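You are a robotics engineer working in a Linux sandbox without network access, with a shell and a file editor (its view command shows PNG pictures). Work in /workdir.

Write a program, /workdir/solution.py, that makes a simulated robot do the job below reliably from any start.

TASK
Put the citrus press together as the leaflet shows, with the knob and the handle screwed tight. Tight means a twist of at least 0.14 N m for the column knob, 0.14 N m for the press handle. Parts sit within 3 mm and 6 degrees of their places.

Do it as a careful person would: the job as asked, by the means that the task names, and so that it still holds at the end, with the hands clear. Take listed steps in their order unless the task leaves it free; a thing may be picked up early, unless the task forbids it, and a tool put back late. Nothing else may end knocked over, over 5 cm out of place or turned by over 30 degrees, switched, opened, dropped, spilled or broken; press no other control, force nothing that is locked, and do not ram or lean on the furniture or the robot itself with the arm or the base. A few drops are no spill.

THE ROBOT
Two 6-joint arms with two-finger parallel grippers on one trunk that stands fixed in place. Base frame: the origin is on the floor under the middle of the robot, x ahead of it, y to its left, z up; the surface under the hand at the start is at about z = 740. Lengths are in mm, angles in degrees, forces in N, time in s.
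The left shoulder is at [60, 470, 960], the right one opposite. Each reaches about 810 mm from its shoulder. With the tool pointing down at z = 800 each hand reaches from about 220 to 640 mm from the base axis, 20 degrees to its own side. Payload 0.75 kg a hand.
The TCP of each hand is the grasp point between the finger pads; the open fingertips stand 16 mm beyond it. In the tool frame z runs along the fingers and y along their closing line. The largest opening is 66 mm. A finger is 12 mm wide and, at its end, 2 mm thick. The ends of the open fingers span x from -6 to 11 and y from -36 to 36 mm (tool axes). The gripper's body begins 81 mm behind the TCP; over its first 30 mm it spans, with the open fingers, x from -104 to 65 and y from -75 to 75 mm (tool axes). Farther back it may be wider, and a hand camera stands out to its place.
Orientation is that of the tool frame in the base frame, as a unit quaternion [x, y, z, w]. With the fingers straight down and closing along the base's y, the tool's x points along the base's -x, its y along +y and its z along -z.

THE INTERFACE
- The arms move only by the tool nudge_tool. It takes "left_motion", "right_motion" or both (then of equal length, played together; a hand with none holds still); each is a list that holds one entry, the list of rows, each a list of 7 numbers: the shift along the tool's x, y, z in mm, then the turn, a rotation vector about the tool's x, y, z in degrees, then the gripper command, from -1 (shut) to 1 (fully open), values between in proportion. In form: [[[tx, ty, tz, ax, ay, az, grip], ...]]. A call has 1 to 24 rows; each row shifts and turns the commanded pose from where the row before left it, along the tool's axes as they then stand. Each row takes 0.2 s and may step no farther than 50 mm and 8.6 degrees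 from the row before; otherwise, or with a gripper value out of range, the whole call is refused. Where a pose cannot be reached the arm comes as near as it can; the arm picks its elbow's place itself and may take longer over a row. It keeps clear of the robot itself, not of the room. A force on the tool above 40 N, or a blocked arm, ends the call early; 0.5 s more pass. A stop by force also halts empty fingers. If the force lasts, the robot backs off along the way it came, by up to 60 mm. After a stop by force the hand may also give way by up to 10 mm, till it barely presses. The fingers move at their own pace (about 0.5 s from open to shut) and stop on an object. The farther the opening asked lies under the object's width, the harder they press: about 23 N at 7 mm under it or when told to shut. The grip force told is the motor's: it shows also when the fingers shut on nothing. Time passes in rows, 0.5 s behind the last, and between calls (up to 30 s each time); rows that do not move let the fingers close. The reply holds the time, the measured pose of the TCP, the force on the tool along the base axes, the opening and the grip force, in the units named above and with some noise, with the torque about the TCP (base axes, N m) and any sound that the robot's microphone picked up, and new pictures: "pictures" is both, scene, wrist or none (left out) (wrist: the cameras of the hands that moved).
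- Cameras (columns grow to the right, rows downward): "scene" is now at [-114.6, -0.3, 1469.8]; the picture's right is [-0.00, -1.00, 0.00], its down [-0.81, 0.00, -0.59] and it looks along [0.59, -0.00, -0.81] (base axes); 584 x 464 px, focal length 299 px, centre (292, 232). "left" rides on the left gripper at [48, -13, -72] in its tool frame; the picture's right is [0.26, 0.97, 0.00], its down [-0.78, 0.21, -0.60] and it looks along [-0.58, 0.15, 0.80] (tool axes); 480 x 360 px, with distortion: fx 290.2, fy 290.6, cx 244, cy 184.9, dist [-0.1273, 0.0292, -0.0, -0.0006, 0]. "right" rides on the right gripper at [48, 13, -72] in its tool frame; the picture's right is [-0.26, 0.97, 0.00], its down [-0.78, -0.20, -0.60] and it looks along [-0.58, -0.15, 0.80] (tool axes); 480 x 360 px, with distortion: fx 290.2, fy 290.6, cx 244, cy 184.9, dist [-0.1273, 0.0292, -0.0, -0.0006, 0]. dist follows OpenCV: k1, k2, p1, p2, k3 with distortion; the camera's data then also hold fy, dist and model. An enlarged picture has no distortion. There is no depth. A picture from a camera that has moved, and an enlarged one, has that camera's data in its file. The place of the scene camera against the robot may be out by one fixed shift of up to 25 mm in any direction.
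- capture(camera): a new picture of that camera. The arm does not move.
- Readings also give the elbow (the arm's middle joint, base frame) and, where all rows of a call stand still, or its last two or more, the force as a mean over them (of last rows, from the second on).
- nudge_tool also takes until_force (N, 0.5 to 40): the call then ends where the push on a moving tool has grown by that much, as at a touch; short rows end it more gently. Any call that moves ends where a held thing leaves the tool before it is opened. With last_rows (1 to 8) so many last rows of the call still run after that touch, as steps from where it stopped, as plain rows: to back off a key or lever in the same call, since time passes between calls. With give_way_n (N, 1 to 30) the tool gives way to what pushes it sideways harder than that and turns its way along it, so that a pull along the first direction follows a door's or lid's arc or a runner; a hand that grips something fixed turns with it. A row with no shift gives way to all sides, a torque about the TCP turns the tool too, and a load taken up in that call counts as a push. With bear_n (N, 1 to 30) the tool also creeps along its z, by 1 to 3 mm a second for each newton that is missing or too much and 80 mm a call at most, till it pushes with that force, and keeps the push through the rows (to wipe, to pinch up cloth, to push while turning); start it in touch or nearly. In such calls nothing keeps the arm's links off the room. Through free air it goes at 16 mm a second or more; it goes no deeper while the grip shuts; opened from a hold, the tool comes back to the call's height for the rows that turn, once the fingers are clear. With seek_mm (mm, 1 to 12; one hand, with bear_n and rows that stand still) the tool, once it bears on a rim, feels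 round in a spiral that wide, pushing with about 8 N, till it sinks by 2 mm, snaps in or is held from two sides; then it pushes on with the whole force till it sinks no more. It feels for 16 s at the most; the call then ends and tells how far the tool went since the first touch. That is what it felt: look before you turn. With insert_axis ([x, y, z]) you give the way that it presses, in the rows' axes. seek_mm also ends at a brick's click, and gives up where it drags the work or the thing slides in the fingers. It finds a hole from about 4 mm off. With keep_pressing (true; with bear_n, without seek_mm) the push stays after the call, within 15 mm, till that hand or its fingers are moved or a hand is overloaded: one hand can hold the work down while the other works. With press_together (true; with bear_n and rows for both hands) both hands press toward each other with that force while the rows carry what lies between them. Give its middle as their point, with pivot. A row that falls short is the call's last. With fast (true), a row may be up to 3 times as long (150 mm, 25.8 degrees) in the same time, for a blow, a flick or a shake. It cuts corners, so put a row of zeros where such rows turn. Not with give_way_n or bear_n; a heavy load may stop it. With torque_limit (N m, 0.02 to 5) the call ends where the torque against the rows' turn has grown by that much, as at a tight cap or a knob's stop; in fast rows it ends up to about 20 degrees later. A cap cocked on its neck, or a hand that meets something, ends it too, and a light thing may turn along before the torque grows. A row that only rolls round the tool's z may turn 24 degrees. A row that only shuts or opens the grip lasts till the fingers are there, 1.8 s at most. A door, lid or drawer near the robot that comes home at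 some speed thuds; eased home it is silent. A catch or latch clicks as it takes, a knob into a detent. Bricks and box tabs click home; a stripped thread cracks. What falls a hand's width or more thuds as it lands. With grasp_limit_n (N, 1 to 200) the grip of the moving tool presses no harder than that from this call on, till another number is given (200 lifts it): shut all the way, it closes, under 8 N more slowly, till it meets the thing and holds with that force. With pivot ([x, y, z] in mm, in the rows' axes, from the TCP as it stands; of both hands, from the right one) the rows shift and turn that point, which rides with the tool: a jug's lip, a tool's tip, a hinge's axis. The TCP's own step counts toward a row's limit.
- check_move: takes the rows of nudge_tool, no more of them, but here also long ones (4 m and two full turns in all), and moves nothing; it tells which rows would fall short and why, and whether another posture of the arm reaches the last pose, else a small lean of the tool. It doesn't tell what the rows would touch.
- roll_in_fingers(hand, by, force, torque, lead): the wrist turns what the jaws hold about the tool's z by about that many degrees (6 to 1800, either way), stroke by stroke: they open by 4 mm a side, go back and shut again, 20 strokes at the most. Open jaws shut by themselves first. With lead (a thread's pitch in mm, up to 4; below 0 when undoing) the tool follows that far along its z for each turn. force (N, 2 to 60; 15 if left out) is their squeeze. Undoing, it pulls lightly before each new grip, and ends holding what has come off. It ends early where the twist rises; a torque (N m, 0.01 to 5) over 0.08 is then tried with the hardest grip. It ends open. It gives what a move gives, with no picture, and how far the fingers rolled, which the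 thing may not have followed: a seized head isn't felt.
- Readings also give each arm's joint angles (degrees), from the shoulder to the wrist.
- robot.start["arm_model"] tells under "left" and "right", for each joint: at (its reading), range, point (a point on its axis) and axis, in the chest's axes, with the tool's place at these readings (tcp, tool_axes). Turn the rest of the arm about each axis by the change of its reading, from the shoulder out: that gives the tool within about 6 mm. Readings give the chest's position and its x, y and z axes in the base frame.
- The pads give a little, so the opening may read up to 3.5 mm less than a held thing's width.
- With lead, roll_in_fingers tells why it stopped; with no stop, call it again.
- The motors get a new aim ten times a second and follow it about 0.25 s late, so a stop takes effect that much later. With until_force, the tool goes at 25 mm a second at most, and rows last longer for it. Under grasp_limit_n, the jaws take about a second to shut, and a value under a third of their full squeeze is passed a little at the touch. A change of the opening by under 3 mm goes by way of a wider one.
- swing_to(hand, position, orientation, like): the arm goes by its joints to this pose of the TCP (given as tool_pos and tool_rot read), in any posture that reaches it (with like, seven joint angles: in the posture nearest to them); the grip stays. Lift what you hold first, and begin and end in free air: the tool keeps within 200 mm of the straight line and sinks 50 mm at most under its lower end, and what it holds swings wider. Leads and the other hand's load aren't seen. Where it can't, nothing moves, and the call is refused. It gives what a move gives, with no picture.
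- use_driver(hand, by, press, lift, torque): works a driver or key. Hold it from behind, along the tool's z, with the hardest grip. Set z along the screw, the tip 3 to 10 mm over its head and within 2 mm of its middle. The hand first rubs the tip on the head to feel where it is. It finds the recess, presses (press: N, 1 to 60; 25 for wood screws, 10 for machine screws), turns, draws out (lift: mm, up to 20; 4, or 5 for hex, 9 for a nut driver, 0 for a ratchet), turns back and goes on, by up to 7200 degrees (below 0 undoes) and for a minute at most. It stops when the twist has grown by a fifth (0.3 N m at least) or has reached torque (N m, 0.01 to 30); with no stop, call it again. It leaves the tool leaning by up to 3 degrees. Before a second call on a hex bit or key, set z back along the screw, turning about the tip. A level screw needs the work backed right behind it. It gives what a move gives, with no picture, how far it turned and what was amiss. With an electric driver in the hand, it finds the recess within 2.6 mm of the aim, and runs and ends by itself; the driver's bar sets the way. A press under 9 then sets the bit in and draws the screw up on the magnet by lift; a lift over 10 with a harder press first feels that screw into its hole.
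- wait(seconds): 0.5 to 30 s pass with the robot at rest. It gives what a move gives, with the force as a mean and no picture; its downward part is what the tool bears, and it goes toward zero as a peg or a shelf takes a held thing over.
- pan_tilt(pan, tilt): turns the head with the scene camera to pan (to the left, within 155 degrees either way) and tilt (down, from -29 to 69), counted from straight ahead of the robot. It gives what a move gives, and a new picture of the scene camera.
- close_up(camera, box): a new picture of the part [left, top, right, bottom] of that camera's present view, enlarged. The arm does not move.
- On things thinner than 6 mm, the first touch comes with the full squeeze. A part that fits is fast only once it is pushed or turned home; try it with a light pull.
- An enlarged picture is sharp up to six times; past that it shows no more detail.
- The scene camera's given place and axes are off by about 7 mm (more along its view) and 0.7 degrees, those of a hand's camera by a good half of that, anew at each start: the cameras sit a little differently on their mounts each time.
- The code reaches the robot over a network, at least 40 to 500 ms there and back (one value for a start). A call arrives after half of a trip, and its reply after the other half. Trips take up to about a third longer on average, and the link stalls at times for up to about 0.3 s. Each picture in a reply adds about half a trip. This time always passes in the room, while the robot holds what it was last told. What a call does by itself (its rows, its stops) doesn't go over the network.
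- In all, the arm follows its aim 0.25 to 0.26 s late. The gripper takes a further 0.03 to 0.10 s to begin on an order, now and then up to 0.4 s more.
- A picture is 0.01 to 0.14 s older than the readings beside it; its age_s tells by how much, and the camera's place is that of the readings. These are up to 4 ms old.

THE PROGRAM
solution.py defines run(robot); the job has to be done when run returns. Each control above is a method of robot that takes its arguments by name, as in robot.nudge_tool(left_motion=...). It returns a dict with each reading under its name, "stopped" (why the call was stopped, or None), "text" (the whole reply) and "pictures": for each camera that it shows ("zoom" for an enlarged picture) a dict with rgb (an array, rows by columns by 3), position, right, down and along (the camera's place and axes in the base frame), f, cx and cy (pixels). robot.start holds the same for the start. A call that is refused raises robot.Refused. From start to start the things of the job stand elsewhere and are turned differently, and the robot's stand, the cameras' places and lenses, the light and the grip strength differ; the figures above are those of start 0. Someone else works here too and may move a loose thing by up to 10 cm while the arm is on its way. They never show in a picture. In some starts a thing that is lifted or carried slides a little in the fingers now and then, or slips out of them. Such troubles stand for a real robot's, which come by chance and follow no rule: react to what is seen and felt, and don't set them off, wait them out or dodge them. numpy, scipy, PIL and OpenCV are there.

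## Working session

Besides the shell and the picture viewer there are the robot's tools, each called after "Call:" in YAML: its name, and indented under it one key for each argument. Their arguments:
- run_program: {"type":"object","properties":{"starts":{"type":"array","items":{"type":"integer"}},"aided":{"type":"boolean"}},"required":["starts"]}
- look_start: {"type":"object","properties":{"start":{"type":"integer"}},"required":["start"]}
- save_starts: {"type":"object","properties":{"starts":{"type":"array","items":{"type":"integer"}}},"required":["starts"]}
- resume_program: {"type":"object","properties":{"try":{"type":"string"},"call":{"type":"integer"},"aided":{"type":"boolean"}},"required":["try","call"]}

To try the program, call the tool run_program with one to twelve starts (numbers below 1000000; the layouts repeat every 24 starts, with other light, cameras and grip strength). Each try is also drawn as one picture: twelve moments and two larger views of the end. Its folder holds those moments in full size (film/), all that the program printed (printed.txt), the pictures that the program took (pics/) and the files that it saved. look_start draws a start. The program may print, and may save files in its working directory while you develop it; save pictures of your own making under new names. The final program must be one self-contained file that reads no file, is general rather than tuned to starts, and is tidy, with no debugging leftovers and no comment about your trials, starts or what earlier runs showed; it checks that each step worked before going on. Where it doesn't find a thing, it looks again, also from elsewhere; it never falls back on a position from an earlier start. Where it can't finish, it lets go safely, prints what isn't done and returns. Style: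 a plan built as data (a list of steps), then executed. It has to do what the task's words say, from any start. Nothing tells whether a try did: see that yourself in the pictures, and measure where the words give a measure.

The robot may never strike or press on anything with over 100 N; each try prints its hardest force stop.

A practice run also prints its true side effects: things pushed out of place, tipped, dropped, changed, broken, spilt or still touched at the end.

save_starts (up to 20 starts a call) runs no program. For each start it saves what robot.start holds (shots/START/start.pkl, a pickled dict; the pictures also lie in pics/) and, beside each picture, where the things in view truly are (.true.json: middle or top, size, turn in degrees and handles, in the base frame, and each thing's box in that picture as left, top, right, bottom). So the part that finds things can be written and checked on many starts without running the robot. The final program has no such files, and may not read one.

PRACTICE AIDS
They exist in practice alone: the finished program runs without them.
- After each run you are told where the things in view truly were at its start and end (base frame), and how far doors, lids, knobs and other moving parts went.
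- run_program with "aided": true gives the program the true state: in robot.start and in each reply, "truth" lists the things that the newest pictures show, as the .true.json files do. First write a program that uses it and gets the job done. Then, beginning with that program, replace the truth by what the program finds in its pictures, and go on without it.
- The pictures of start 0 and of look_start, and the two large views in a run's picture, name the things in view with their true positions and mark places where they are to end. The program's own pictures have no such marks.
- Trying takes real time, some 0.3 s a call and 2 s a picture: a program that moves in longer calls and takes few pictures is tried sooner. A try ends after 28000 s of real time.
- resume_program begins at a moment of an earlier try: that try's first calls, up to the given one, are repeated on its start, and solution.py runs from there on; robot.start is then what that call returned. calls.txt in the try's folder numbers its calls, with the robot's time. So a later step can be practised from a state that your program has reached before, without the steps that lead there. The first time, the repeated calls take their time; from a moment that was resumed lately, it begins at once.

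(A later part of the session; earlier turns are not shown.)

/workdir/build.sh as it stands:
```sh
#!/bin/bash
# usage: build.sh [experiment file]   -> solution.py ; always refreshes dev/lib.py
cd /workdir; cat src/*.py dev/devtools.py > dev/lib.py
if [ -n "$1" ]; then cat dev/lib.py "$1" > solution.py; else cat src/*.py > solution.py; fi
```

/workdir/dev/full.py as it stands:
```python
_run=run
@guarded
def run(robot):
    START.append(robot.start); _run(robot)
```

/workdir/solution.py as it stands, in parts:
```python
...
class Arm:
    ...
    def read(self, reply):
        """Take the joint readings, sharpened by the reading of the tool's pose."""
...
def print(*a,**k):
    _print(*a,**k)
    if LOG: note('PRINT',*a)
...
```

```bash
cd /workdir && cat src/50_rig.py src/35_parts.py src/00_head.py
```

```text
# ---------------------------------------------------------------- the robot

OPEN, SHUT = 66.0, 0.8      # the widest gap of the fingers, and that under which they hold nothing
PARK = np.array([-25.0, -28, 110, 0, 97, -5])       # out of the scene camera's view of the table
BENT = 13.0                                         # a wrist counts as bent from this angle on


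def joint_way(a, b):
    """Postures on the way from one to another; where the wrist goes through straight, nothing else moves."""
    if a[4] * b[4] < 0:
        middle = a + (b - a) * a[4] / (a[4] - b[4])
        before, after = (middle + np.eye(6)[4] * np.sign(end[4]) * BENT for end in (a, b))
        return [*joint_way(a, before), *joint_way(after, b)]
    return list(np.linspace(a, b, int(np.abs(b - a).max() / 3) + 2))


class Arm:
    """One arm, led joint by joint so that the sag and the friction of its soft joints cancel."""

    SAG = np.array([0, 0.16, 0.085, 0.8, 0.36, 2.0])        # degrees for each N m of weight
    PLAY = np.array([0.15, 0.61, 0.34, 0.10, 0.12, 0.12])   # degrees that friction holds back
    PLAY_GAIN = np.array([0, 0.075, 0, 0, 0, 0])            # more of that for each N m

    def __init__(self, rig, side):
        self.rig, self.side, self.told_chain = rig, side, rig.calibration.told_chains[side]
        self.read(rig.robot.start)
        self.aim = self.reading.copy()
        self.opening = OPEN
        self.learnt = np.zeros((2, 6))      # further lag when a joint turns forward, and back
        self.tried = []                     # postures from which the hand has gone for the present part

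    def read(self, reply):
        """Take the joint readings, sharpened by the reading of the tool's pose."""
        told = shift(*reply[f"{self.side}_tool_pos"])
        told[:3, :3] = Rotation.from_quat(reply[f"{self.side}_tool_rot"]).as_matrix()
        q = np.array(reply[f"{self.side}_joint angles"])[JOINTS]
        J = self.told_chain.jacobian(q)
        self.reading = q + np.linalg.solve(J.T @ J + np.eye(6), J.T @ to_twist(inverse(self.told_chain.tool(q)) @ told))
        self.gap, self.torque = reply[f"{self.side}_finger_gap"], reply[f"{self.side}_ft_torque"]

    @property
    def chain(self):
        return self.rig.calibration.chains[self.side]

    @property
    def offsets(self):
        return self.rig.calibration.offsets[self.side]

    @property
    def joints(self):
        return self.reading + self.offsets

    @property
    def pose(self):
        return self.chain.tool(self.joints)

    def lag(self, q, way):
        """By how much the joints stay off their aim; way is 1, -1 or, at rest, 0 for each."""
        elbow, wrist, tool = self.chain.frames(q + np.eye(7, 6) * 0.01)
        energy = 9.81e-3 * (0.81 * elbow[:, 2, 3] + 0.58 * wrist[:, 2, 3] + 0.85 * move(tool, [-19, 0, -91])[:, 2])
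        weight = (energy[:6] - energy[6]) / np.radians(0.01)
        learnt = ((1 + way) * self.learnt[0] + (1 - way) * self.learnt[1]) / 2
        return learnt - self.SAG * weight - way * (self.PLAY + self.PLAY_GAIN * np.abs(weight))

    def aim_for(self, q, way):
        return q - self.offsets - self.lag(q, way)

    def swing(self, q):
        """Go through free air, joint by joint."""
        aim = self.aim_for(q, np.clip(q - self.joints, -1, 1))
        goal = self.told_chain.tool(aim)
        self.send("swing_to", aim, hand=self.side, position=goal[:3, 3].tolist(), like=np.insert(aim, 2, 0).tolist(),
                  orientation=Rotation.from_matrix(goal[:3, :3]).as_quat().tolist())

    def send(self, control, aim, **arguments):
        reply = self.rig.call(control, **arguments)
        self.aim = aim
        if reply["stopped"] or "out of reach" in reply["text"]:
            self.aim = self.reading
            raise Trouble(f"the {self.side} arm stopped: {reply['stopped'] or 'out of reach'}")

    def play(self, aims, **options):
        """Send one row for each aim, or more where the step is long."""
        steps = [self.aim]
        for aim in aims:
            poses = self.told_chain.tool(np.linspace(steps[-1], aim, 9))
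            longest = 8 * np.linalg.norm(to_twist(inverse(poses[:-1]) @ poses[1:]).reshape(-1, 2, 3), axis=-1).max(0)
            count = int(max(*longest / [40, 7.5], np.abs(aim - steps[-1]).max() / 10)) + 1
            steps += list(np.linspace(steps[-1], aim, count + 1)[1:])
        poses = self.told_chain.tool(steps)
        rows = [[*row, 2 * self.opening / OPEN - 1] for row in to_twist(inverse(poses[:-1]) @ poses[1:]).tolist()]
        for batch in np.array_split(np.arange(len(rows)), (len(rows) + 23) // 24):
            self.send("nudge_tool", steps[batch[-1] + 1], **options,
                      **{f"{self.side}_motion": [[rows[k] for k in batch]]})

    def follow(self, path, learn=True, strained=False):
        """Go along a path of joint angles, one for each row, and come to rest, as a rule without strain."""
        start = self.joints
        ways = [np.zeros(6)]
        for step in np.diff([start, *path], axis=0):
            ways.append(np.clip(ways[-1] + step / 0.06, -1, 1))
        self.play([self.aim_for(start, 0.8 * ways[1]), *map(self.aim_for, path, ways[1:]),
                   *[self.aim_for(path[-1], ways[-1])] * 2, self.aim_for(path[-1], ways[-1 if strained else 0])])
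        if learn:
            miss = np.clip(self.joints - path[-1], -0.5, 0.5)
            self.learnt += 0.25 * miss * [ways[-1] > 0.9, ways[-1] < -0.9]

    def travel(self, postures):
        """Go through free air from posture to posture; rows cannot lead through a straight wrist, so there it swings."""
        path = [q for leg in itertools.pairwise([self.joints, *postures]) for q in joint_way(*leg)]
        for count, (_, run) in enumerate(itertools.groupby(path, lambda q: q[4] > 0)):
            run = list(run)
            if count:
                self.swing(run[0])
            self.play([self.aim_for(q, np.zeros(6)) for q in run[1 - len(run) % 2::2]])
        self.swing(postures[-1])

    def line(self, goal, stride=10.0):
        """Joint angles along the straight way to a tool pose, about stride mm apart."""
        twist = to_twist(inverse(self.pose) @ goal)
        count = int(max(np.linalg.norm(twist[:3]) / stride, np.linalg.norm(twist[3:]) / 5)) + 1
        path = [self.joints]
        for part in np.linspace(0, 1, count + 1)[1:]:
            path.append(self.chain.solve(self.pose @ from_twist(part * twist), path[-1]))
        if not np.isfinite(path).all():
            raise Trouble(f"the {self.side} arm cannot reach")
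        return path[1:]

    def reach(self, goal, stride=10.0, within=0.6):
        """Go straight to a tool pose in free air and settle there."""
        for _ in range(4):
            self.follow(self.line(goal, stride))
            miss = to_twist(inverse(goal) @ self.pose)
            if np.linalg.norm(miss[:3]) < within and np.linalg.norm(miss[3:]) < within:
                break

    def relax(self):
        """Aim at where the arm stands, so that it presses on nothing."""
        self.play([self.aim_for(self.joints, np.zeros(6))])

    def fingers(self, opening, force=200):
        self.opening = float(np.clip(opening, 0, OPEN))
        self.play([self.aim], grasp_limit_n=force)


class Rig:
    """The two arms and the three cameras."""

    def __init__(self, robot):
        self.robot, self.settled = robot, False
        self.calibration = Calibration(robot.start)
        self.arms = {side: Arm(self, side) for side in SIDES}
        self.lenses = {camera: View(picture) for camera, picture in robot.start["pictures"].items()}

    def call(self, control, **arguments):
        try:
            reply = getattr(self.robot, control)(**arguments)
        except self.robot.Refused as refusal:
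            raise Trouble(f"{control} was refused: {refusal}") from None
        if "left_tool_pos" in reply:
            self.settled = control == "wait"
            for arm in self.arms.values():
                arm.read(reply)
        return reply

    def placed(self, view, camera):
        """The view with the arms' state noted and its camera's true pose."""
        view.side = camera if camera in SIDES else None
        view.hands = {side: (arm.reading, arm.gap) for side, arm in self.arms.items()}
        return self.calibration.place(view)

    def look(self, camera, point=None, span=None):
        """A new picture: the whole view, or one about span mm high round a point."""
        if not self.settled:
            self.call("wait", seconds=0.5)
        if point is None:
            picture = self.call("capture", camera=camera)["pictures"][camera]
        else:
            lens = self.placed(self.lenses[camera], camera)
            half = span * lens.focal[1] / np.linalg.norm(point - lens.eye) / lens.size[1] / 2
            half = np.clip(half, 1 / 12, 1 / 2) * lens.size
            middle = np.clip(lens.project(point), half, lens.size - half)
            picture = self.call("close_up", camera=camera, box=[*middle - half, *middle + half])["pictures"]["zoom"]
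        return self.placed(View(picture), camera)

    def aim_head(self):
        self.lenses["scene"] = View(self.call("pan_tilt", pan=0, tilt=49)["pictures"]["scene"])

    def eye(self, camera):
        return self.placed(self.lenses[camera], camera).eye

    def survey(self):
        return [self.look("scene", np.array([425, y, TABLE]), 480) for y in (410, 50, -310)]


# ---------------------------------------------------------------- the press, the things round it and the arms

SPAN = 95.0         # from the column's axis to that of the cup, the ring and the dome
COLUMN_TOP, STUD = 256.0, 12.0


def rod(radius, z, x=0.0):
    return lathe([(0, z[0]), (radius, z[0]), (radius, z[1]), (0, z[1])], x)


def hub(radius, height):
    """A round sleeve and its square hole."""
    return [rod(radius, (0, height)), box((-9.35, 9.35), (-9.35, 9.35), (-0.02, height + 0.02))]


def stud(z, x=0.0):
    return lathe([(0, z), (3.8, z), (3.8, z + STUD - 1.4), (2.6, z + STUD), (0, z + STUD)], x, 16)


SHAPES = {name: Mesh(solids) for name, solids in {
    "base": [slab([(-36.4, -49.4, 24), (156.4, -74.4, 39), (156.4, 74.4, 39), (-36.4, 49.4, 24)], (0.5, 15)),
             box((-8.8, 8.8), (-8.8, 8.8), (15, COLUMN_TOP)), stud(COLUMN_TOP),
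             lathe([(30.5, 14.9), (33.2, 14.9), (32.6, 17.5), (29.55, 17.5), (27.8, 14.9), (30.5, 14.9)], SPAN)],
    "sleeve": hub(18, 90),
    "cup": [lathe([(0, 0), (26, 0), (29, 56), (28.4, 56), (25.4, 0.8), (0, 0.8)])],
    "bracket": [*hub(21, 28), tube(40, 48, (0, 10), SPAN), box((17, 50), (-10.8, 10.8), (0.02, 9.8))],
    "funnel": [lathe([(5, 0), (6, 0), (6, 9.6), (37, 23.8), (38.6, 35.8), (46, 35.8), (46, 52), (45.6, 52),
                      (45.6, 36.2), (38.1, 36.2), (36.5, 24), (5, 10), (5, 0)])],
    "strainer": [lathe([(0, 0), (41.7, 0), (41.7, 1), (24.2, 1), (23.2, 12), (19.3, 23), (12.8, 34), (5.4, 40.8),
                        (0, 43)])],
    "spring": [coil(16.1, 1.6, [(0, 1.7), (1, 3.5), (8.5, 70), (9.5, 73.4)])],
    "head": [*hub(21, 44), box((17, 107.8), (-11, 11), (30.5, 43.6)), stud(43.6, 85),
             lathe([(0, 0), (40, 0), (37.5, 10), (31.7, 19), (22.4, 27), (12, 31.5), (0, 33)], SPAN)],
    "knob": [lathe([(0, 0), (11.8, 0), (11.8, 14), (15, 14), (16, 15.4), (16, 26.6), (14.8, 28.4), (0, 28.4)])],
    "handle": [lathe([(0, 0), (8.8, 0), (9.1, 12), (7.6, 20.5), (12.3, 40.5), (13.4, 85), (13, 90), (11.3, 93.6),
                      (7.5, 96.5), (0, 98)])],
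    "drying ring": [tube(40.4, 49, (0, 40))],
    "peg board": [box((-64.5, 64.5), (-35, 35), (0, 11.5)), rod(3.4, (11.5, 20), -35), rod(3.4, (11.5, 20), 35)],
}.items()}
SHAPES["leaflet"] = Mesh([move(about("y", 29), solid) for solid in (
    box((0, 2), (-210, 210), (0, 302)),
    *[box((-0.1, 1), (y, y + 100), (z, z + 132.5)) for y in np.arange(-201, 101, 100.6) for z in (7, 140)])], 7)


def finger(sign):
    """One finger of two struts; y counts from the face of its tip."""
    sections = [((-22, -18), (20, 24), (7, 27), -63), ((-27.3, -18), (21, 28.5), (6.5, 27), -57),
                ((-26, -16), (15, 27), (5.8, 26.5), -50), ((-20.5, -11.5), (9.5, 18.5), (4.5, 24), -38),
                ((-7.6, 2), (2, 12), (1.3, 8), -4.5), ((-1.5, 3.5), (3.5, 8.5), (-0.5, 1.5), 15)]
    struts = [loft(*[(*xs[k], *sorted(sign * np.array(y)), z) for *xs, y, z in sections]) for k in (0, 1)]
    return Mesh([*struts, box((-20, 20), sorted((7 * sign, 27 * sign)), (-79, -60))], 5)


FINGERS = {sign: finger(sign) for sign in (1, -1)}
PALM = Mesh([box((-19, 19), (-75, 75), (-100, -79)), box((-32, 32), (-60, 60), (-104, -100)),
             box((-40, 13), (-19, 19), (-137, -88)), box((-66, -40), (-13, 13), (-137, -118)),
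             loft((-102, -96, -24, 24, -96), (-111, -61, -24, 24, -114), (-115, -63, -24, 24, -122),
                  (-80, -70, -24, 24, -142)),
             box((19, 65), (-26, 26), (-97, -73)),
             lathe([(0, -235), (38, -215), (38, -137), (0, -137)], sides=12)], 12)
FOREARM = Mesh([move(about("y", 90), lathe([(0, -30), (40, -20), (40, 40), (24, 60), (24, 160), (38, 190),
                                            (38, 300), (0, 300)], sides=10))], 18)


def arm_pieces(frames, gap):
    """Meshes and poses of an arm's fingers, palm and forearm."""
    elbow, _, tool = frames
    return [*[(FINGERS[sign], tool @ shift(y=sign * gap / 2)) for sign in (1, -1)], (PALM, tool), (FOREARM, elbow)]


"""Put the citrus press together as its leaflet shows.

The program first calibrates cameras and arms against the veins of the table top. It finds
the parts by fitting their shapes to pictures, plans a grip for each, carries it to its place,
guides it home and checks by eye that it sits there. Lengths are in mm, angles in degrees.
"""
import copy
import itertools
from dataclasses import dataclass, replace
from functools import cached_property

import cv2
import numpy as np
from numpy.lib.stride_tricks import sliding_window_view
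from scipy.linalg import block_diag
from scipy.signal import fftconvolve
from scipy.spatial import ConvexHull, cKDTree
from scipy.spatial.transform import Rotation

SIDES = ("left", "right")
TABLE = 740.0
CHANCE = np.random.default_rng(0)       # makes a second try differ from the first


class Trouble(Exception):
    """Something did not go as planned."""


# ---------------------------------------------------------------- geometry

def unit(v):
    return v / np.maximum(np.linalg.norm(v, axis=-1, keepdims=True), 1e-12)


def shift(x=0.0, y=0.0, z=0.0):
    """Pose (4 x 4) of a pure shift; arrays give a stack of poses."""
    x, y, z = np.broadcast_arrays(x, y, z)
    T = np.tile(np.eye(4), x.shape + (1, 1))
    T[..., :3, 3] = np.stack([x, y, z], -1)
    return T


def about(axis, angle):
    """Pose of a turn about axis "x", "y" or "z"; an array gives a stack of poses."""
    a = np.radians(angle)
    i, j = {"x": (1, 2), "y": (2, 0), "z": (0, 1)}[axis]
    T = np.tile(np.eye(4), np.shape(a) + (1, 1))
    T[..., i, i] = T[..., j, j] = np.cos(a)
    T[..., j, i] = np.sin(a)
    T[..., i, j] = -np.sin(a)
    return T


def from_twist(d):
    """Pose from six numbers: a shift and a rotation vector."""
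    T = shift(*d[:3])
    T[:3, :3] = cv2.Rodrigues(np.radians(np.asarray(d[3:], float)))[0]
    return T


def to_twist(T):
    turn = Rotation.from_matrix(T[..., :3, :3]).as_rotvec(degrees=True)
    return np.concatenate([T[..., :3, 3], turn], -1)


def from_axes(axes, position):
    T = shift(*position)
    u, _, v = np.linalg.svd(np.transpose(axes))
    T[:3, :3] = u @ v
    return T


def inverse(T):
    return np.linalg.inv(T)


def move(T, points):
    """The points carried by a pose, or by each of a stack of poses."""
    points = np.asarray(points, float)
    if points.ndim == 1:
        return T[..., :3, :3] @ points + T[..., :3, 3]
    return points @ np.swapaxes(T[..., :3, :3], -1, -2) + T[..., None, :3, 3]


def heading(T):
    return np.degrees(np.arctan2(T[..., 1, 0], T[..., 0, 0]))


def angle_between(a, b):
    return np.degrees(np.arccos(np.clip((unit(a) * unit(b)).sum(-1), -1, 1)))


def wrap(angle, period=360.0):
    return (angle + period / 2) % period - period / 2
```

```bash
cd /workdir && cat > dev/lint.py <<'E'
import ast,sys,builtins,symtable,re
src=open(sys.argv[1]).read(); tree=ast.parse(src)
top=symtable.symtable(src,'x','exec'); defined={s.get_name() for s in top.get_symbols() if s.is_assigned() or s.is_imported() or s.is_namespace()}|set(dir(builtins))
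used=set()
def walk(t):
    for s in t.get_symbols():
        if s.is_referenced() and (s.is_global() or t is top):
            used.add(s.get_name())
            if s.get_name() not in defined: print('undefined',s.get_name(),'in',t.get_name())
        if t.get_type()=='function' and s.is_local() and not s.is_referenced() and not s.get_name().startswith(('_','.')) and s.get_name()!='self':
            def usedin(c): return any(x.get_name()==s.get_name() and x.is_free() for x in c.get_symbols()) or any(usedin(k) for k in c.get_children())
            if not any(usedin(c) for c in t.get_children()): print('unused local',s.get_name(),'in',t.get_name())
    for c in t.get_children(): walk(c)
walk(top)
for n in sorted(defined-set(dir(builtins))-used): print('unused global',n)
attrs={n.attr for n in ast.walk(tree) if isinstance(n,ast.Attribute) and isinstance(n.ctx,ast.Load)}
meths=set()
for c in ast.walk(tree):
    if isinstance(c,ast.ClassDef):
        for f in c.body:
            if isinstance(f,ast.FunctionDef):
                meths.add(f.name)
                if f.name not in attrs and not f.name.startswith('__'): print('unused method',c.name,f.name)
            if isinstance(f,ast.AnnAssign): meths.add(f.target.id)
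            if isinstance(f,ast.Assign): meths|={t.id for t in f.targets if isinstance(t,ast.Name)}
stored={n.attr for n in ast.walk(tree) if isinstance(n,ast.Attribute) and isinstance(n.ctx,ast.Store)}
for n in ast.walk(tree):
    if isinstance(n,ast.Attribute) and isinstance(n.value,ast.Name) and n.value.id in('self','arm','thing','part','hold','step','grip','rig') and n.attr not in meths|stored: print('unknown attr',n.value.id,n.attr,n.lineno)
for a in sorted(stored-attrs): print('stored, never read',a)
for i,l in enumerate(src.split('\n')):
    if len(l)>120: print('long',i+1,len(l))
E
./build.sh; python3 dev/lint.py solution.py | grep -v "undefined note"; ./build.sh dev/full.py; cat src/55_plan.py
```

```text
unused local patch in adjust
unused local search in adjust
unused local tolerance in adjust
unused local table in adjust
unused local good in adjust
unused local x in lathe
unused local a in lathe
unused local outline in slab
unused local centre in slab
unused local height in slab
unused local sections in finger
unused local k in finger
unused local gap in arm_pieces
unused local reach in find_edges
unused local step in spots
unused local traits in __init__
unused local rest in find
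unused local gap in finger_points
unused local part in free
unused local at in tools
unused local rests in free_stances
unused local cost in free_stances
unused local fitness in free_stances
unused local name in others
undefined BEFORE in survey
unused local point in sight
unused local span in sight
unused local arm in screw
unused global finger
unused global run
stored, never read outline
long 708 124
long 823 127
long 826 122
long 882 133
long 942 122
long 1081 121
long 1302 121
long 1426 124
long 1444 124
long 1478 130
long 1496 138
long 1775 126
# ---------------------------------------------------------------- grips

BACK = 45.0     # how far from a part the open hand starts and ends


@dataclass
class Pinch:
    """A place on a part for the fingers, and the headings from which they may come."""

    place: tuple
    width: float
    headings: tuple = (0,)
    cost: float = 0.0
    spare: float = 10.0     # room on each side when they are open
    depths: tuple = (2, 9)  # how far the TCP stays short of the place; the first is best
    slant: float = 180.0    # up to which tilt of the hand the pads lie well
    bank: float = 0.0       # angle of the closing line against the part's level
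    makeshift: bool = False     # good only for moving the part on the table


@dataclass
class Grip:
    """The tool's pose in a part's axes, and how far the fingers open to let go."""

    pose: np.ndarray
    width: float
    opening: float
    cost: float
    makeshift: bool

    def feels_right(self, gap):
        return max(SHUT, self.width - 5) < gap < self.width + 4


ROUND = 24      # a round part is tried in so many turns
ALL_WAYS, BOTH_WAYS = tuple(range(0, 360, 15)), (0, 180)


@dataclass
class Part:
    """What the program knows about handling a part."""

    name: str
    turns: int              # in how many turns about its axis it is the same
    pinches: list
    rests: tuple = ((0, 0),)    # how it may be put down on the table: tilt, and toward which of its sides
    leans: tuple = ()           # tilts from which it falls into a better rest when let go
    spins: tuple = (0,)     # turns about its axis that a wide picture hardly tells apart
    two_ended: bool = False

    @cached_property
    def alike(self):
        turns = about("z", np.arange(self.turns) * 360 / self.turns)
        over = shift(z=2 * SHAPES[self.name].middle[2]) @ about("x", 180)
        return np.concatenate([turns, over @ turns]) if self.two_ended else turns

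    @cached_property
    def grips(self):
        """All grips at which the hand touches the part with its pads alone."""
        tree, found = cKDTree(SHAPES[self.name].skin), []
        for pinch in self.pinches:
            opening = min(pinch.width + 2 * pinch.spare, OPEN)
            body = np.concatenate([PALM.skin, *[p[p[:, 2] < -25] for p in finger_points(pinch.width)]])
            tips = np.concatenate(finger_points(pinch.width + 7))
            for way, tilt, roll, depth in itertools.product(pinch.headings, range(0, 181, 6), BOTH_WAYS, pinch.depths):
                pose = (shift(*pinch.place) @ about("x", pinch.bank) @ about("z", way) @ about("y", 180 - tilt)
                        @ about("z", roll) @ shift(-3, 0, -depth))
                if all(np.isinf(tree.query(move(pose, points), distance_upper_bound=room)[0]).all()
                       for points, room in ((tips, 2.2), (body, 3))):
                    cost = pinch.cost + 0.5 * (depth > pinch.depths[0]) + max(0, tilt - pinch.slant) / 40
                    found.append(Grip(pose, pinch.width, opening, cost, pinch.makeshift))
        return found


def finger_points(gap):
    return [FINGERS[sign].skin + [0, sign * gap / 2, 0] for sign in (1, -1)]


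def on_ring(angle):
    """A pinch across the bracket's ring."""
    place = move(shift(SPAN) @ about("z", angle), [44, 0, 8])
    return Pinch(place, 8, (angle - 90, angle + 90), 1.5, 14, (10, 13), makeshift=True)


PARTS = {part.name: part for part in (
    Part("sleeve", 4, [Pinch((0, 0, z), 36, ALL_WAYS[:6], cost) for z, cost in ((50, 0), (72, 0.2))],
         spins=ALL_WAYS[:6], two_ended=True),
    Part("cup", ROUND, [Pinch((0, 0, 44), 56.7, cost=0.3), Pinch((0, 27.7, 47), 2.6, BOTH_WAYS, 0.6, slant=24),
                        Pinch((0, 0, 22), 54.4, cost=0.6)], rests=((0, 0), (87, 0), (180, 0)), leans=((98, 0),)),
    Part("bracket", 1, [Pinch((0, 0, 18), 42, ALL_WAYS, 0.3), Pinch((34, 0, 7), 21.6, BOTH_WAYS),
                        *map(on_ring, range(-120, 121, 30))],
         rests=((0, 0), (171.6, 180)), leans=((60, 0), (60, 90), (50, 180), (60, 270))),
    Part("funnel", ROUND, [Pinch((0, 45, 49), 2.6, BOTH_WAYS, depths=(9,), slant=30),
                           Pinch((0, 0, 3), 12, cost=1.5, depths=(6, 10), makeshift=True)],
         rests=((37, 0), (180, 0)), leans=((80, 0),)),
    Part("strainer", ROUND, [Pinch((0, 0, 11), 46.5, spare=5.5),
                             Pinch((0, -37, 0.5), 2.6, BOTH_WAYS, 1.5, depths=(9,), slant=30, bank=90, makeshift=True)],
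         leans=((45, 0),)),
    Part("spring", ROUND, [Pinch((0, 0, z), 35.4, cost=cost) for z, cost in ((42, 0), (58, 0.2))],
         spins=ALL_WAYS[::3], two_ended=True),
    Part("head", 1, [Pinch((0, 0, 28), 42, ALL_WAYS, 1.0), Pinch((46, 0, 37), 22, BOTH_WAYS),
                     Pinch((0, 0, 11), 42, ALL_WAYS, 1.5, 7, (2,), makeshift=True),
                     Pinch((76, 0, 39), 22, BOTH_WAYS, 1.0, depths=(9,), makeshift=True)],
         leans=((35, 90), (35, 270))),
    Part("knob", ROUND, [Pinch((0, 0, 21.5), 32.5), Pinch((0, 0, 17), 32.5, cost=1.0, depths=(9,), makeshift=True),
                         Pinch((0, 0, 5), 23.6, cost=1.5, spare=13, depths=(10,), makeshift=True)],
         rests=((0, 0), (73, 0), (180, 0)), leans=((102, 0),)),
    Part("handle", ROUND, [Pinch((0, 0, z), 26, cost=cost) for z, cost in ((55, 0), (78, 0.1))]),
)}


# ---------------------------------------------------------------- planning

def ramp(value, least, enough):
    """A cost that is nil from enough on, rises to 1 at least and is infinite below that."""
    return np.where(value >= least, np.clip((enough - value) / (enough - least), 0, 1) ** 2, np.inf)


def strain(chain, q):
    """Cost of postures that are near a joint's end, a straight wrist or a straight elbow."""
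    margin = np.minimum(q - chain.limits[:, 0], chain.limits[:, 1] - q).min(-1)
    bend = np.abs(q[..., 4])
    return (ramp(margin, 4, 20) + ramp(bend, 10, 32) + ramp(q[..., 2], 28, 70) + ramp(-bend, -112, -90)
            + 0.15 * ramp(-np.abs(q[..., 3]), -180, 0))


def postures_along(chain, poses):
    """Postures for a row of tool poses (first axis), for both turns of the wrist, and the cost of each."""
    q = chain.postures(poses)
    jump = np.abs(np.diff(q, axis=0)).max((0, -1), initial=0)
    return q, strain(chain, q).max(0) + ramp(-jump, -70, -30)


class Space:
    """All that one arm must keep clear of: the table, the counters beside it, the robot's stand and the given meshes."""

    def __init__(self, arm, pieces):
        self.chain, self.tried = arm.chain, arm.tried
        self.tree = cKDTree(np.concatenate([move(pose, mesh.skin) for mesh, pose in pieces]))

    def clearance(self, points, most):
        x, y, z = points.T
        stand, counters = np.maximum(x - 180, z - 1020), np.maximum(700 - np.abs(y), z - 900)
        things = self.tree.query(points, distance_upper_bound=most)[0]
        return min(most, np.min([things, z - TABLE, stand, counters]))

    def room(self, q, gap, load=None, most=25):
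        """Least distance of the fingers, and that of the rest of the arm and its load."""
        elbow, wrist, tool = self.chain.frames(q)
        palm = move(tool, PALM.skin)
        local = move(inverse(wrist), palm)
        folded = np.linalg.norm(local[local[:, 0] < -45, 1:], axis=1).min(initial=100) - 25
        body = [palm, move(elbow, FOREARM.skin[FOREARM.skin[:, 0] > 60])]
        if load:
            body.append(move(tool @ load.pose, load.mesh.skin[::3]))
        return (self.clearance(move(tool, np.concatenate(finger_points(gap))), most),
                min(self.clearance(np.concatenate(body), most), folded))

    def staleness(self, q):
        """Cost of postures like those from which the hand has tried before."""
        return sum(np.abs(q - tried).max(-1) < 15 for tried in self.tried)

    def crowding(self, path, gap):
        """Cost of coming near to things in these postures."""
        worst = 0
        for q in path:
            fingers, body = self.room(q, gap)
            worst = max(worst, ramp(fingers, 2.3, 9) + 1.5 * ramp(body, 5, 20))
            if np.isinf(worst):
                break
        return worst

    def route(self, start, goal, gap, load=None):
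        """Postures to swing through, so that all keeps well clear on the way; None if there are none."""
        at_ends = [min(*self.room(q, gap, load, 30)) for q in (start, goal)]

        def free(a, b, margin):
            way = joint_way(a, b)
            legs = np.abs(np.diff(way, axis=0) * [11, 11, 8, 4, 4, 2.5]).sum(1)
            run = np.concatenate([[0], np.cumsum(legs)])
            for part in sorted(np.linspace(0, 1, int(run[-1] / margin) + 3)[1:], key=lambda p: abs(p - 0.5)):
                q = np.array([np.interp(part * run[-1], run, joint) for joint in np.transpose(way)])
                need = min(margin, *[0.75 * room + margin / 40 * np.abs(q - end).max()
                                     for room, end in zip(at_ends, (start, goal))])
                if min(self.room(q, gap, load, need)) < need:
                    return False
            return True

        if free(start, goal, 24):
            return [goal]
        trees = [[start]], [[goal]]     # each holds the ways that lead out from its end
        for attempt, margin in enumerate(np.repeat([24, 17, 12], 200)):
            own, opposite = trees[attempt % 2], trees[1 - attempt % 2]
            way = own[CHANCE.integers(len(own))]
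            q = way[-1] + CHANCE.normal([0, -12, 0, 0, 0, 0], [10, 12, 12, 12, 12, 15])
            if q[1] > PARK[1] - 8 and np.isfinite(strain(self.chain, q)) and free(way[-1], q, margin):
                own.append([*way, q])
                back = min(opposite, key=lambda way: np.abs(way[-1] - q).max())
                if free(q, back[-1], margin):
                    way = (own[-1] + back[::-1])[::1 if own is trees[0] else -1]
                    for k in range(len(way) - 2, 0, -1):
                        if free(way[k - 1], way[k + 1], margin):
                            del way[k]
                    return way[1:]
        return None


@dataclass
class Stance:
    """A pose of a part, and how far it goes straight up from there before it is free."""

    pose: np.ndarray
    rise: float = 55.0
    cost: float = 0.0
    fussy: bool = False     # whether it calls for a true grip

    def tools(self, grips, count=2):
        """Tool poses from the open hand's start, over the grip itself, to the part lifted clear."""
        at = self.pose @ grips
        return np.array([*[at @ shift(z=-d) for d in np.linspace(BACK, 0, count, endpoint=False)],
                         *[shift(z=h) @ at for h in np.linspace(0, self.rise, count + 1)]])


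@dataclass
class Hold:
    """An arm's hold on a part in a stance."""

    stance: Stance
    side: str
    grip: Grip
    turn: np.ndarray        # which of the part's like turns
    postures: np.ndarray    # from the open hand's start to the part lifted clear


class Holds:
    """The cost of each hold, by stance, arm, grip and like turn. Room is checked only on demand."""

    OUTLINE = np.concatenate([PALM.hull, FINGERS[1].hull + [0, 18, 0], FINGERS[-1].hull - [0, 18, 0]])

    def __init__(self, part, grips, stances, spaces):
        self.part, self.grips, self.stances, self.spaces, self.checked = part, grips, stances, spaces, {}
        self.poses = part.alike @ np.array([grip.pose for grip in grips])[:, None]
        cost = np.full((len(stances), len(spaces), *self.poses.shape[:2], 2), np.inf, np.float32)
        for s, stance in enumerate(stances):
            height = (stance.pose @ self.poses)[..., 2, :]
            above = (height[..., :3] @ self.OUTLINE.T).min(-1) + height[..., 3] > TABLE + 2
            for a, space in enumerate(spaces.values()):
                q, strains = postures_along(space.chain, stance.tools(self.poses[above]))
                cost[s, a, above] = strains + space.staleness(q[0]) + stance.cost / 2
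            cost[s] += np.reshape([grip.cost / 2 + 6 * (grip.makeshift and stance.fussy) for grip in grips], (-1, 1, 1))
        self.cost = cost.reshape(*cost.shape[:3], -1)

    def check(self, key):
        if key not in self.checked:
            s, a, k, m = key
            side, space = list(self.spaces.items())[a]
            path = space.chain.postures(self.stances[s].tools(self.poses[k, m // 2], 4))[:, m % 2]
            self.checked[key] = Hold(self.stances[s], side, self.grips[k], self.part.alike[m // 2], path)
            self.cost[key] += space.crowding([path[4], *path], self.grips[k].opening) if np.isfinite(path).all() else np.inf
        return self.checked[key]

    def cheapest(self):
        while np.isfinite(self.cost.min()):
            key = np.unravel_index(self.cost.argmin(), self.cost.shape)
            if key in self.checked:
                return self.checked[key]
            self.check(key)
        return None

    def carries(self, goals=1):
        """The holds, two for each carry, that bring the part from the first stance to a goal, and their cost.

        The goals are the next stances. In the further ones it may be put down, for another grip or the other hand.
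        """
        best, found, least = self.cost.min(-1), None, np.inf
        for tries in range(6000):
            keys = [(*key, self.cost[key].argmin()) for key in cheapest_way(best, goals, 3 if len(best) > 1 + goals else 1)]
            if not keys or least <= sum(self.cost[key] for key in keys) + 0.003 * tries:
                break
            for key in keys[::-1]:
                self.check(key)
                best[key[:3]] = self.cost[key[:3]].min()
                if np.isinf(self.cost[key]):
                    break
            if sum(self.cost[key] for key in keys) < least:
                found, least = [self.checked[key] for key in keys], sum(self.cost[key] for key in keys)
        return found, least


def cheapest_way(cost, goals, most):
    """Stance, arm and grip of each hold on the cheapest way, of so many carries at most, from stance 0 to a goal."""
    to_go, onward = [np.full(len(cost), np.inf, cost.dtype)], []
    to_go[0][1:1 + goals] = 0
    for _ in range(most):
        onward.append((cost + to_go[-1][:, None, None]).min(0))
        to_go.append(np.minimum(to_go[0], (cost + onward[-1]).min((1, 2))))
    holds, stance = [], 0
    while not 0 < stance <= goals and np.isfinite(to_go.pop()[stance]):
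        arm, grip = np.unravel_index((cost[stance] + onward.pop()).argmin(), cost.shape[1:])
        holds.append((stance, arm, grip))
        stance = (cost[:, arm, grip] + to_go[-1]).argmin()
        holds.append((stance, arm, grip))
    return holds


def free_stances(part, rests, table, others, cost=2.0):
    """Stances on free spots of the table, from its right to its left."""
    mesh = SHAPES[part.name]
    radius = np.linalg.norm((mesh.hull - mesh.middle)[:, :2], axis=1).max()
    spots = table.spots(15, 0.7 * radius + 20)
    room = cKDTree(np.concatenate([move(thing.pose, thing.mesh.skin)[:, :2] for thing in others])).query(spots[:, :2])[0] - radius
    fitness = np.where(room > 15, 2 * np.minimum(room, 50), -np.inf)
    best = {(fitness - np.linalg.norm(spots - [380, y, TABLE], axis=1)).argmax() for y in (-250, -120, 0, 120, 250)}
    return [Stance(shift(*spots[k]) @ about("z", turn) @ mesh.resting(tilt, way), cost=cost + tilt / 90)
            for k in best for tilt, way in rests for turn in range(0, 360 // (1 if tilt % 180 else part.turns), 30)]


def plan_strokes(part, home, spaces):
    """A hold from which a hand can turn a round part far clockwise, and by how many degrees."""
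    step, options = 5, []
    grips = [grip for grip in part.grips if grip.cost < 0.3]
    turns = about("z", -np.arange(0, 480, step))
    tools = home @ turns[:, None] @ np.array([grip.pose for grip in grips])
    for side, space in spaces.items():
        q = space.chain.postures(tools)
        costs = np.maximum(strain(space.chain, q[:-1]), ramp(-np.abs(np.diff(q, axis=0)).max(-1), -30, -12))
        for arc in (90, 75, 60, 45, 30):
            cost = sliding_window_view(costs, arc // step + 1, 0).max(-1)[:360 // step] + 45 / arc
            options += [(cost[t, k, w], side, arc, t, k, w, q[t:t + arc // step + 1, k, w]) for t, k, w in np.argwhere(np.isfinite(cost))]
    least, found, crowded = np.inf, None, {}
    for cost, side, arc, t, k, w, path in sorted(options, key=lambda option: option[0]):
        if cost >= least:
            break
        space, opening = spaces[side], grips[k].opening
        way_in = space.chain.postures(tools[t, k] @ shift(z=-np.array([BACK, BACK / 2])))[:, w]
        for n, q in enumerate(path):
            if (side, t + n, k) not in crowded:
                crowded[side, t + n, k] = space.crowding([q], opening)
        cost += max(crowded[side, t + n, k] for n in range(len(path))) + 0.3 * strain(space.chain, way_in).max()
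        cost += space.staleness(way_in[0])
        if cost < least and np.abs(way_in - path[0]).max() < 70 and space.crowding(way_in, opening) < 1:
            least, found = cost, (Hold(Stance(home), side, grips[k], turns[t], np.array([*way_in, *path])), arc)
    if found is None:
        raise Trouble(f"no hand has room to turn the {part.name}")
    return found
```

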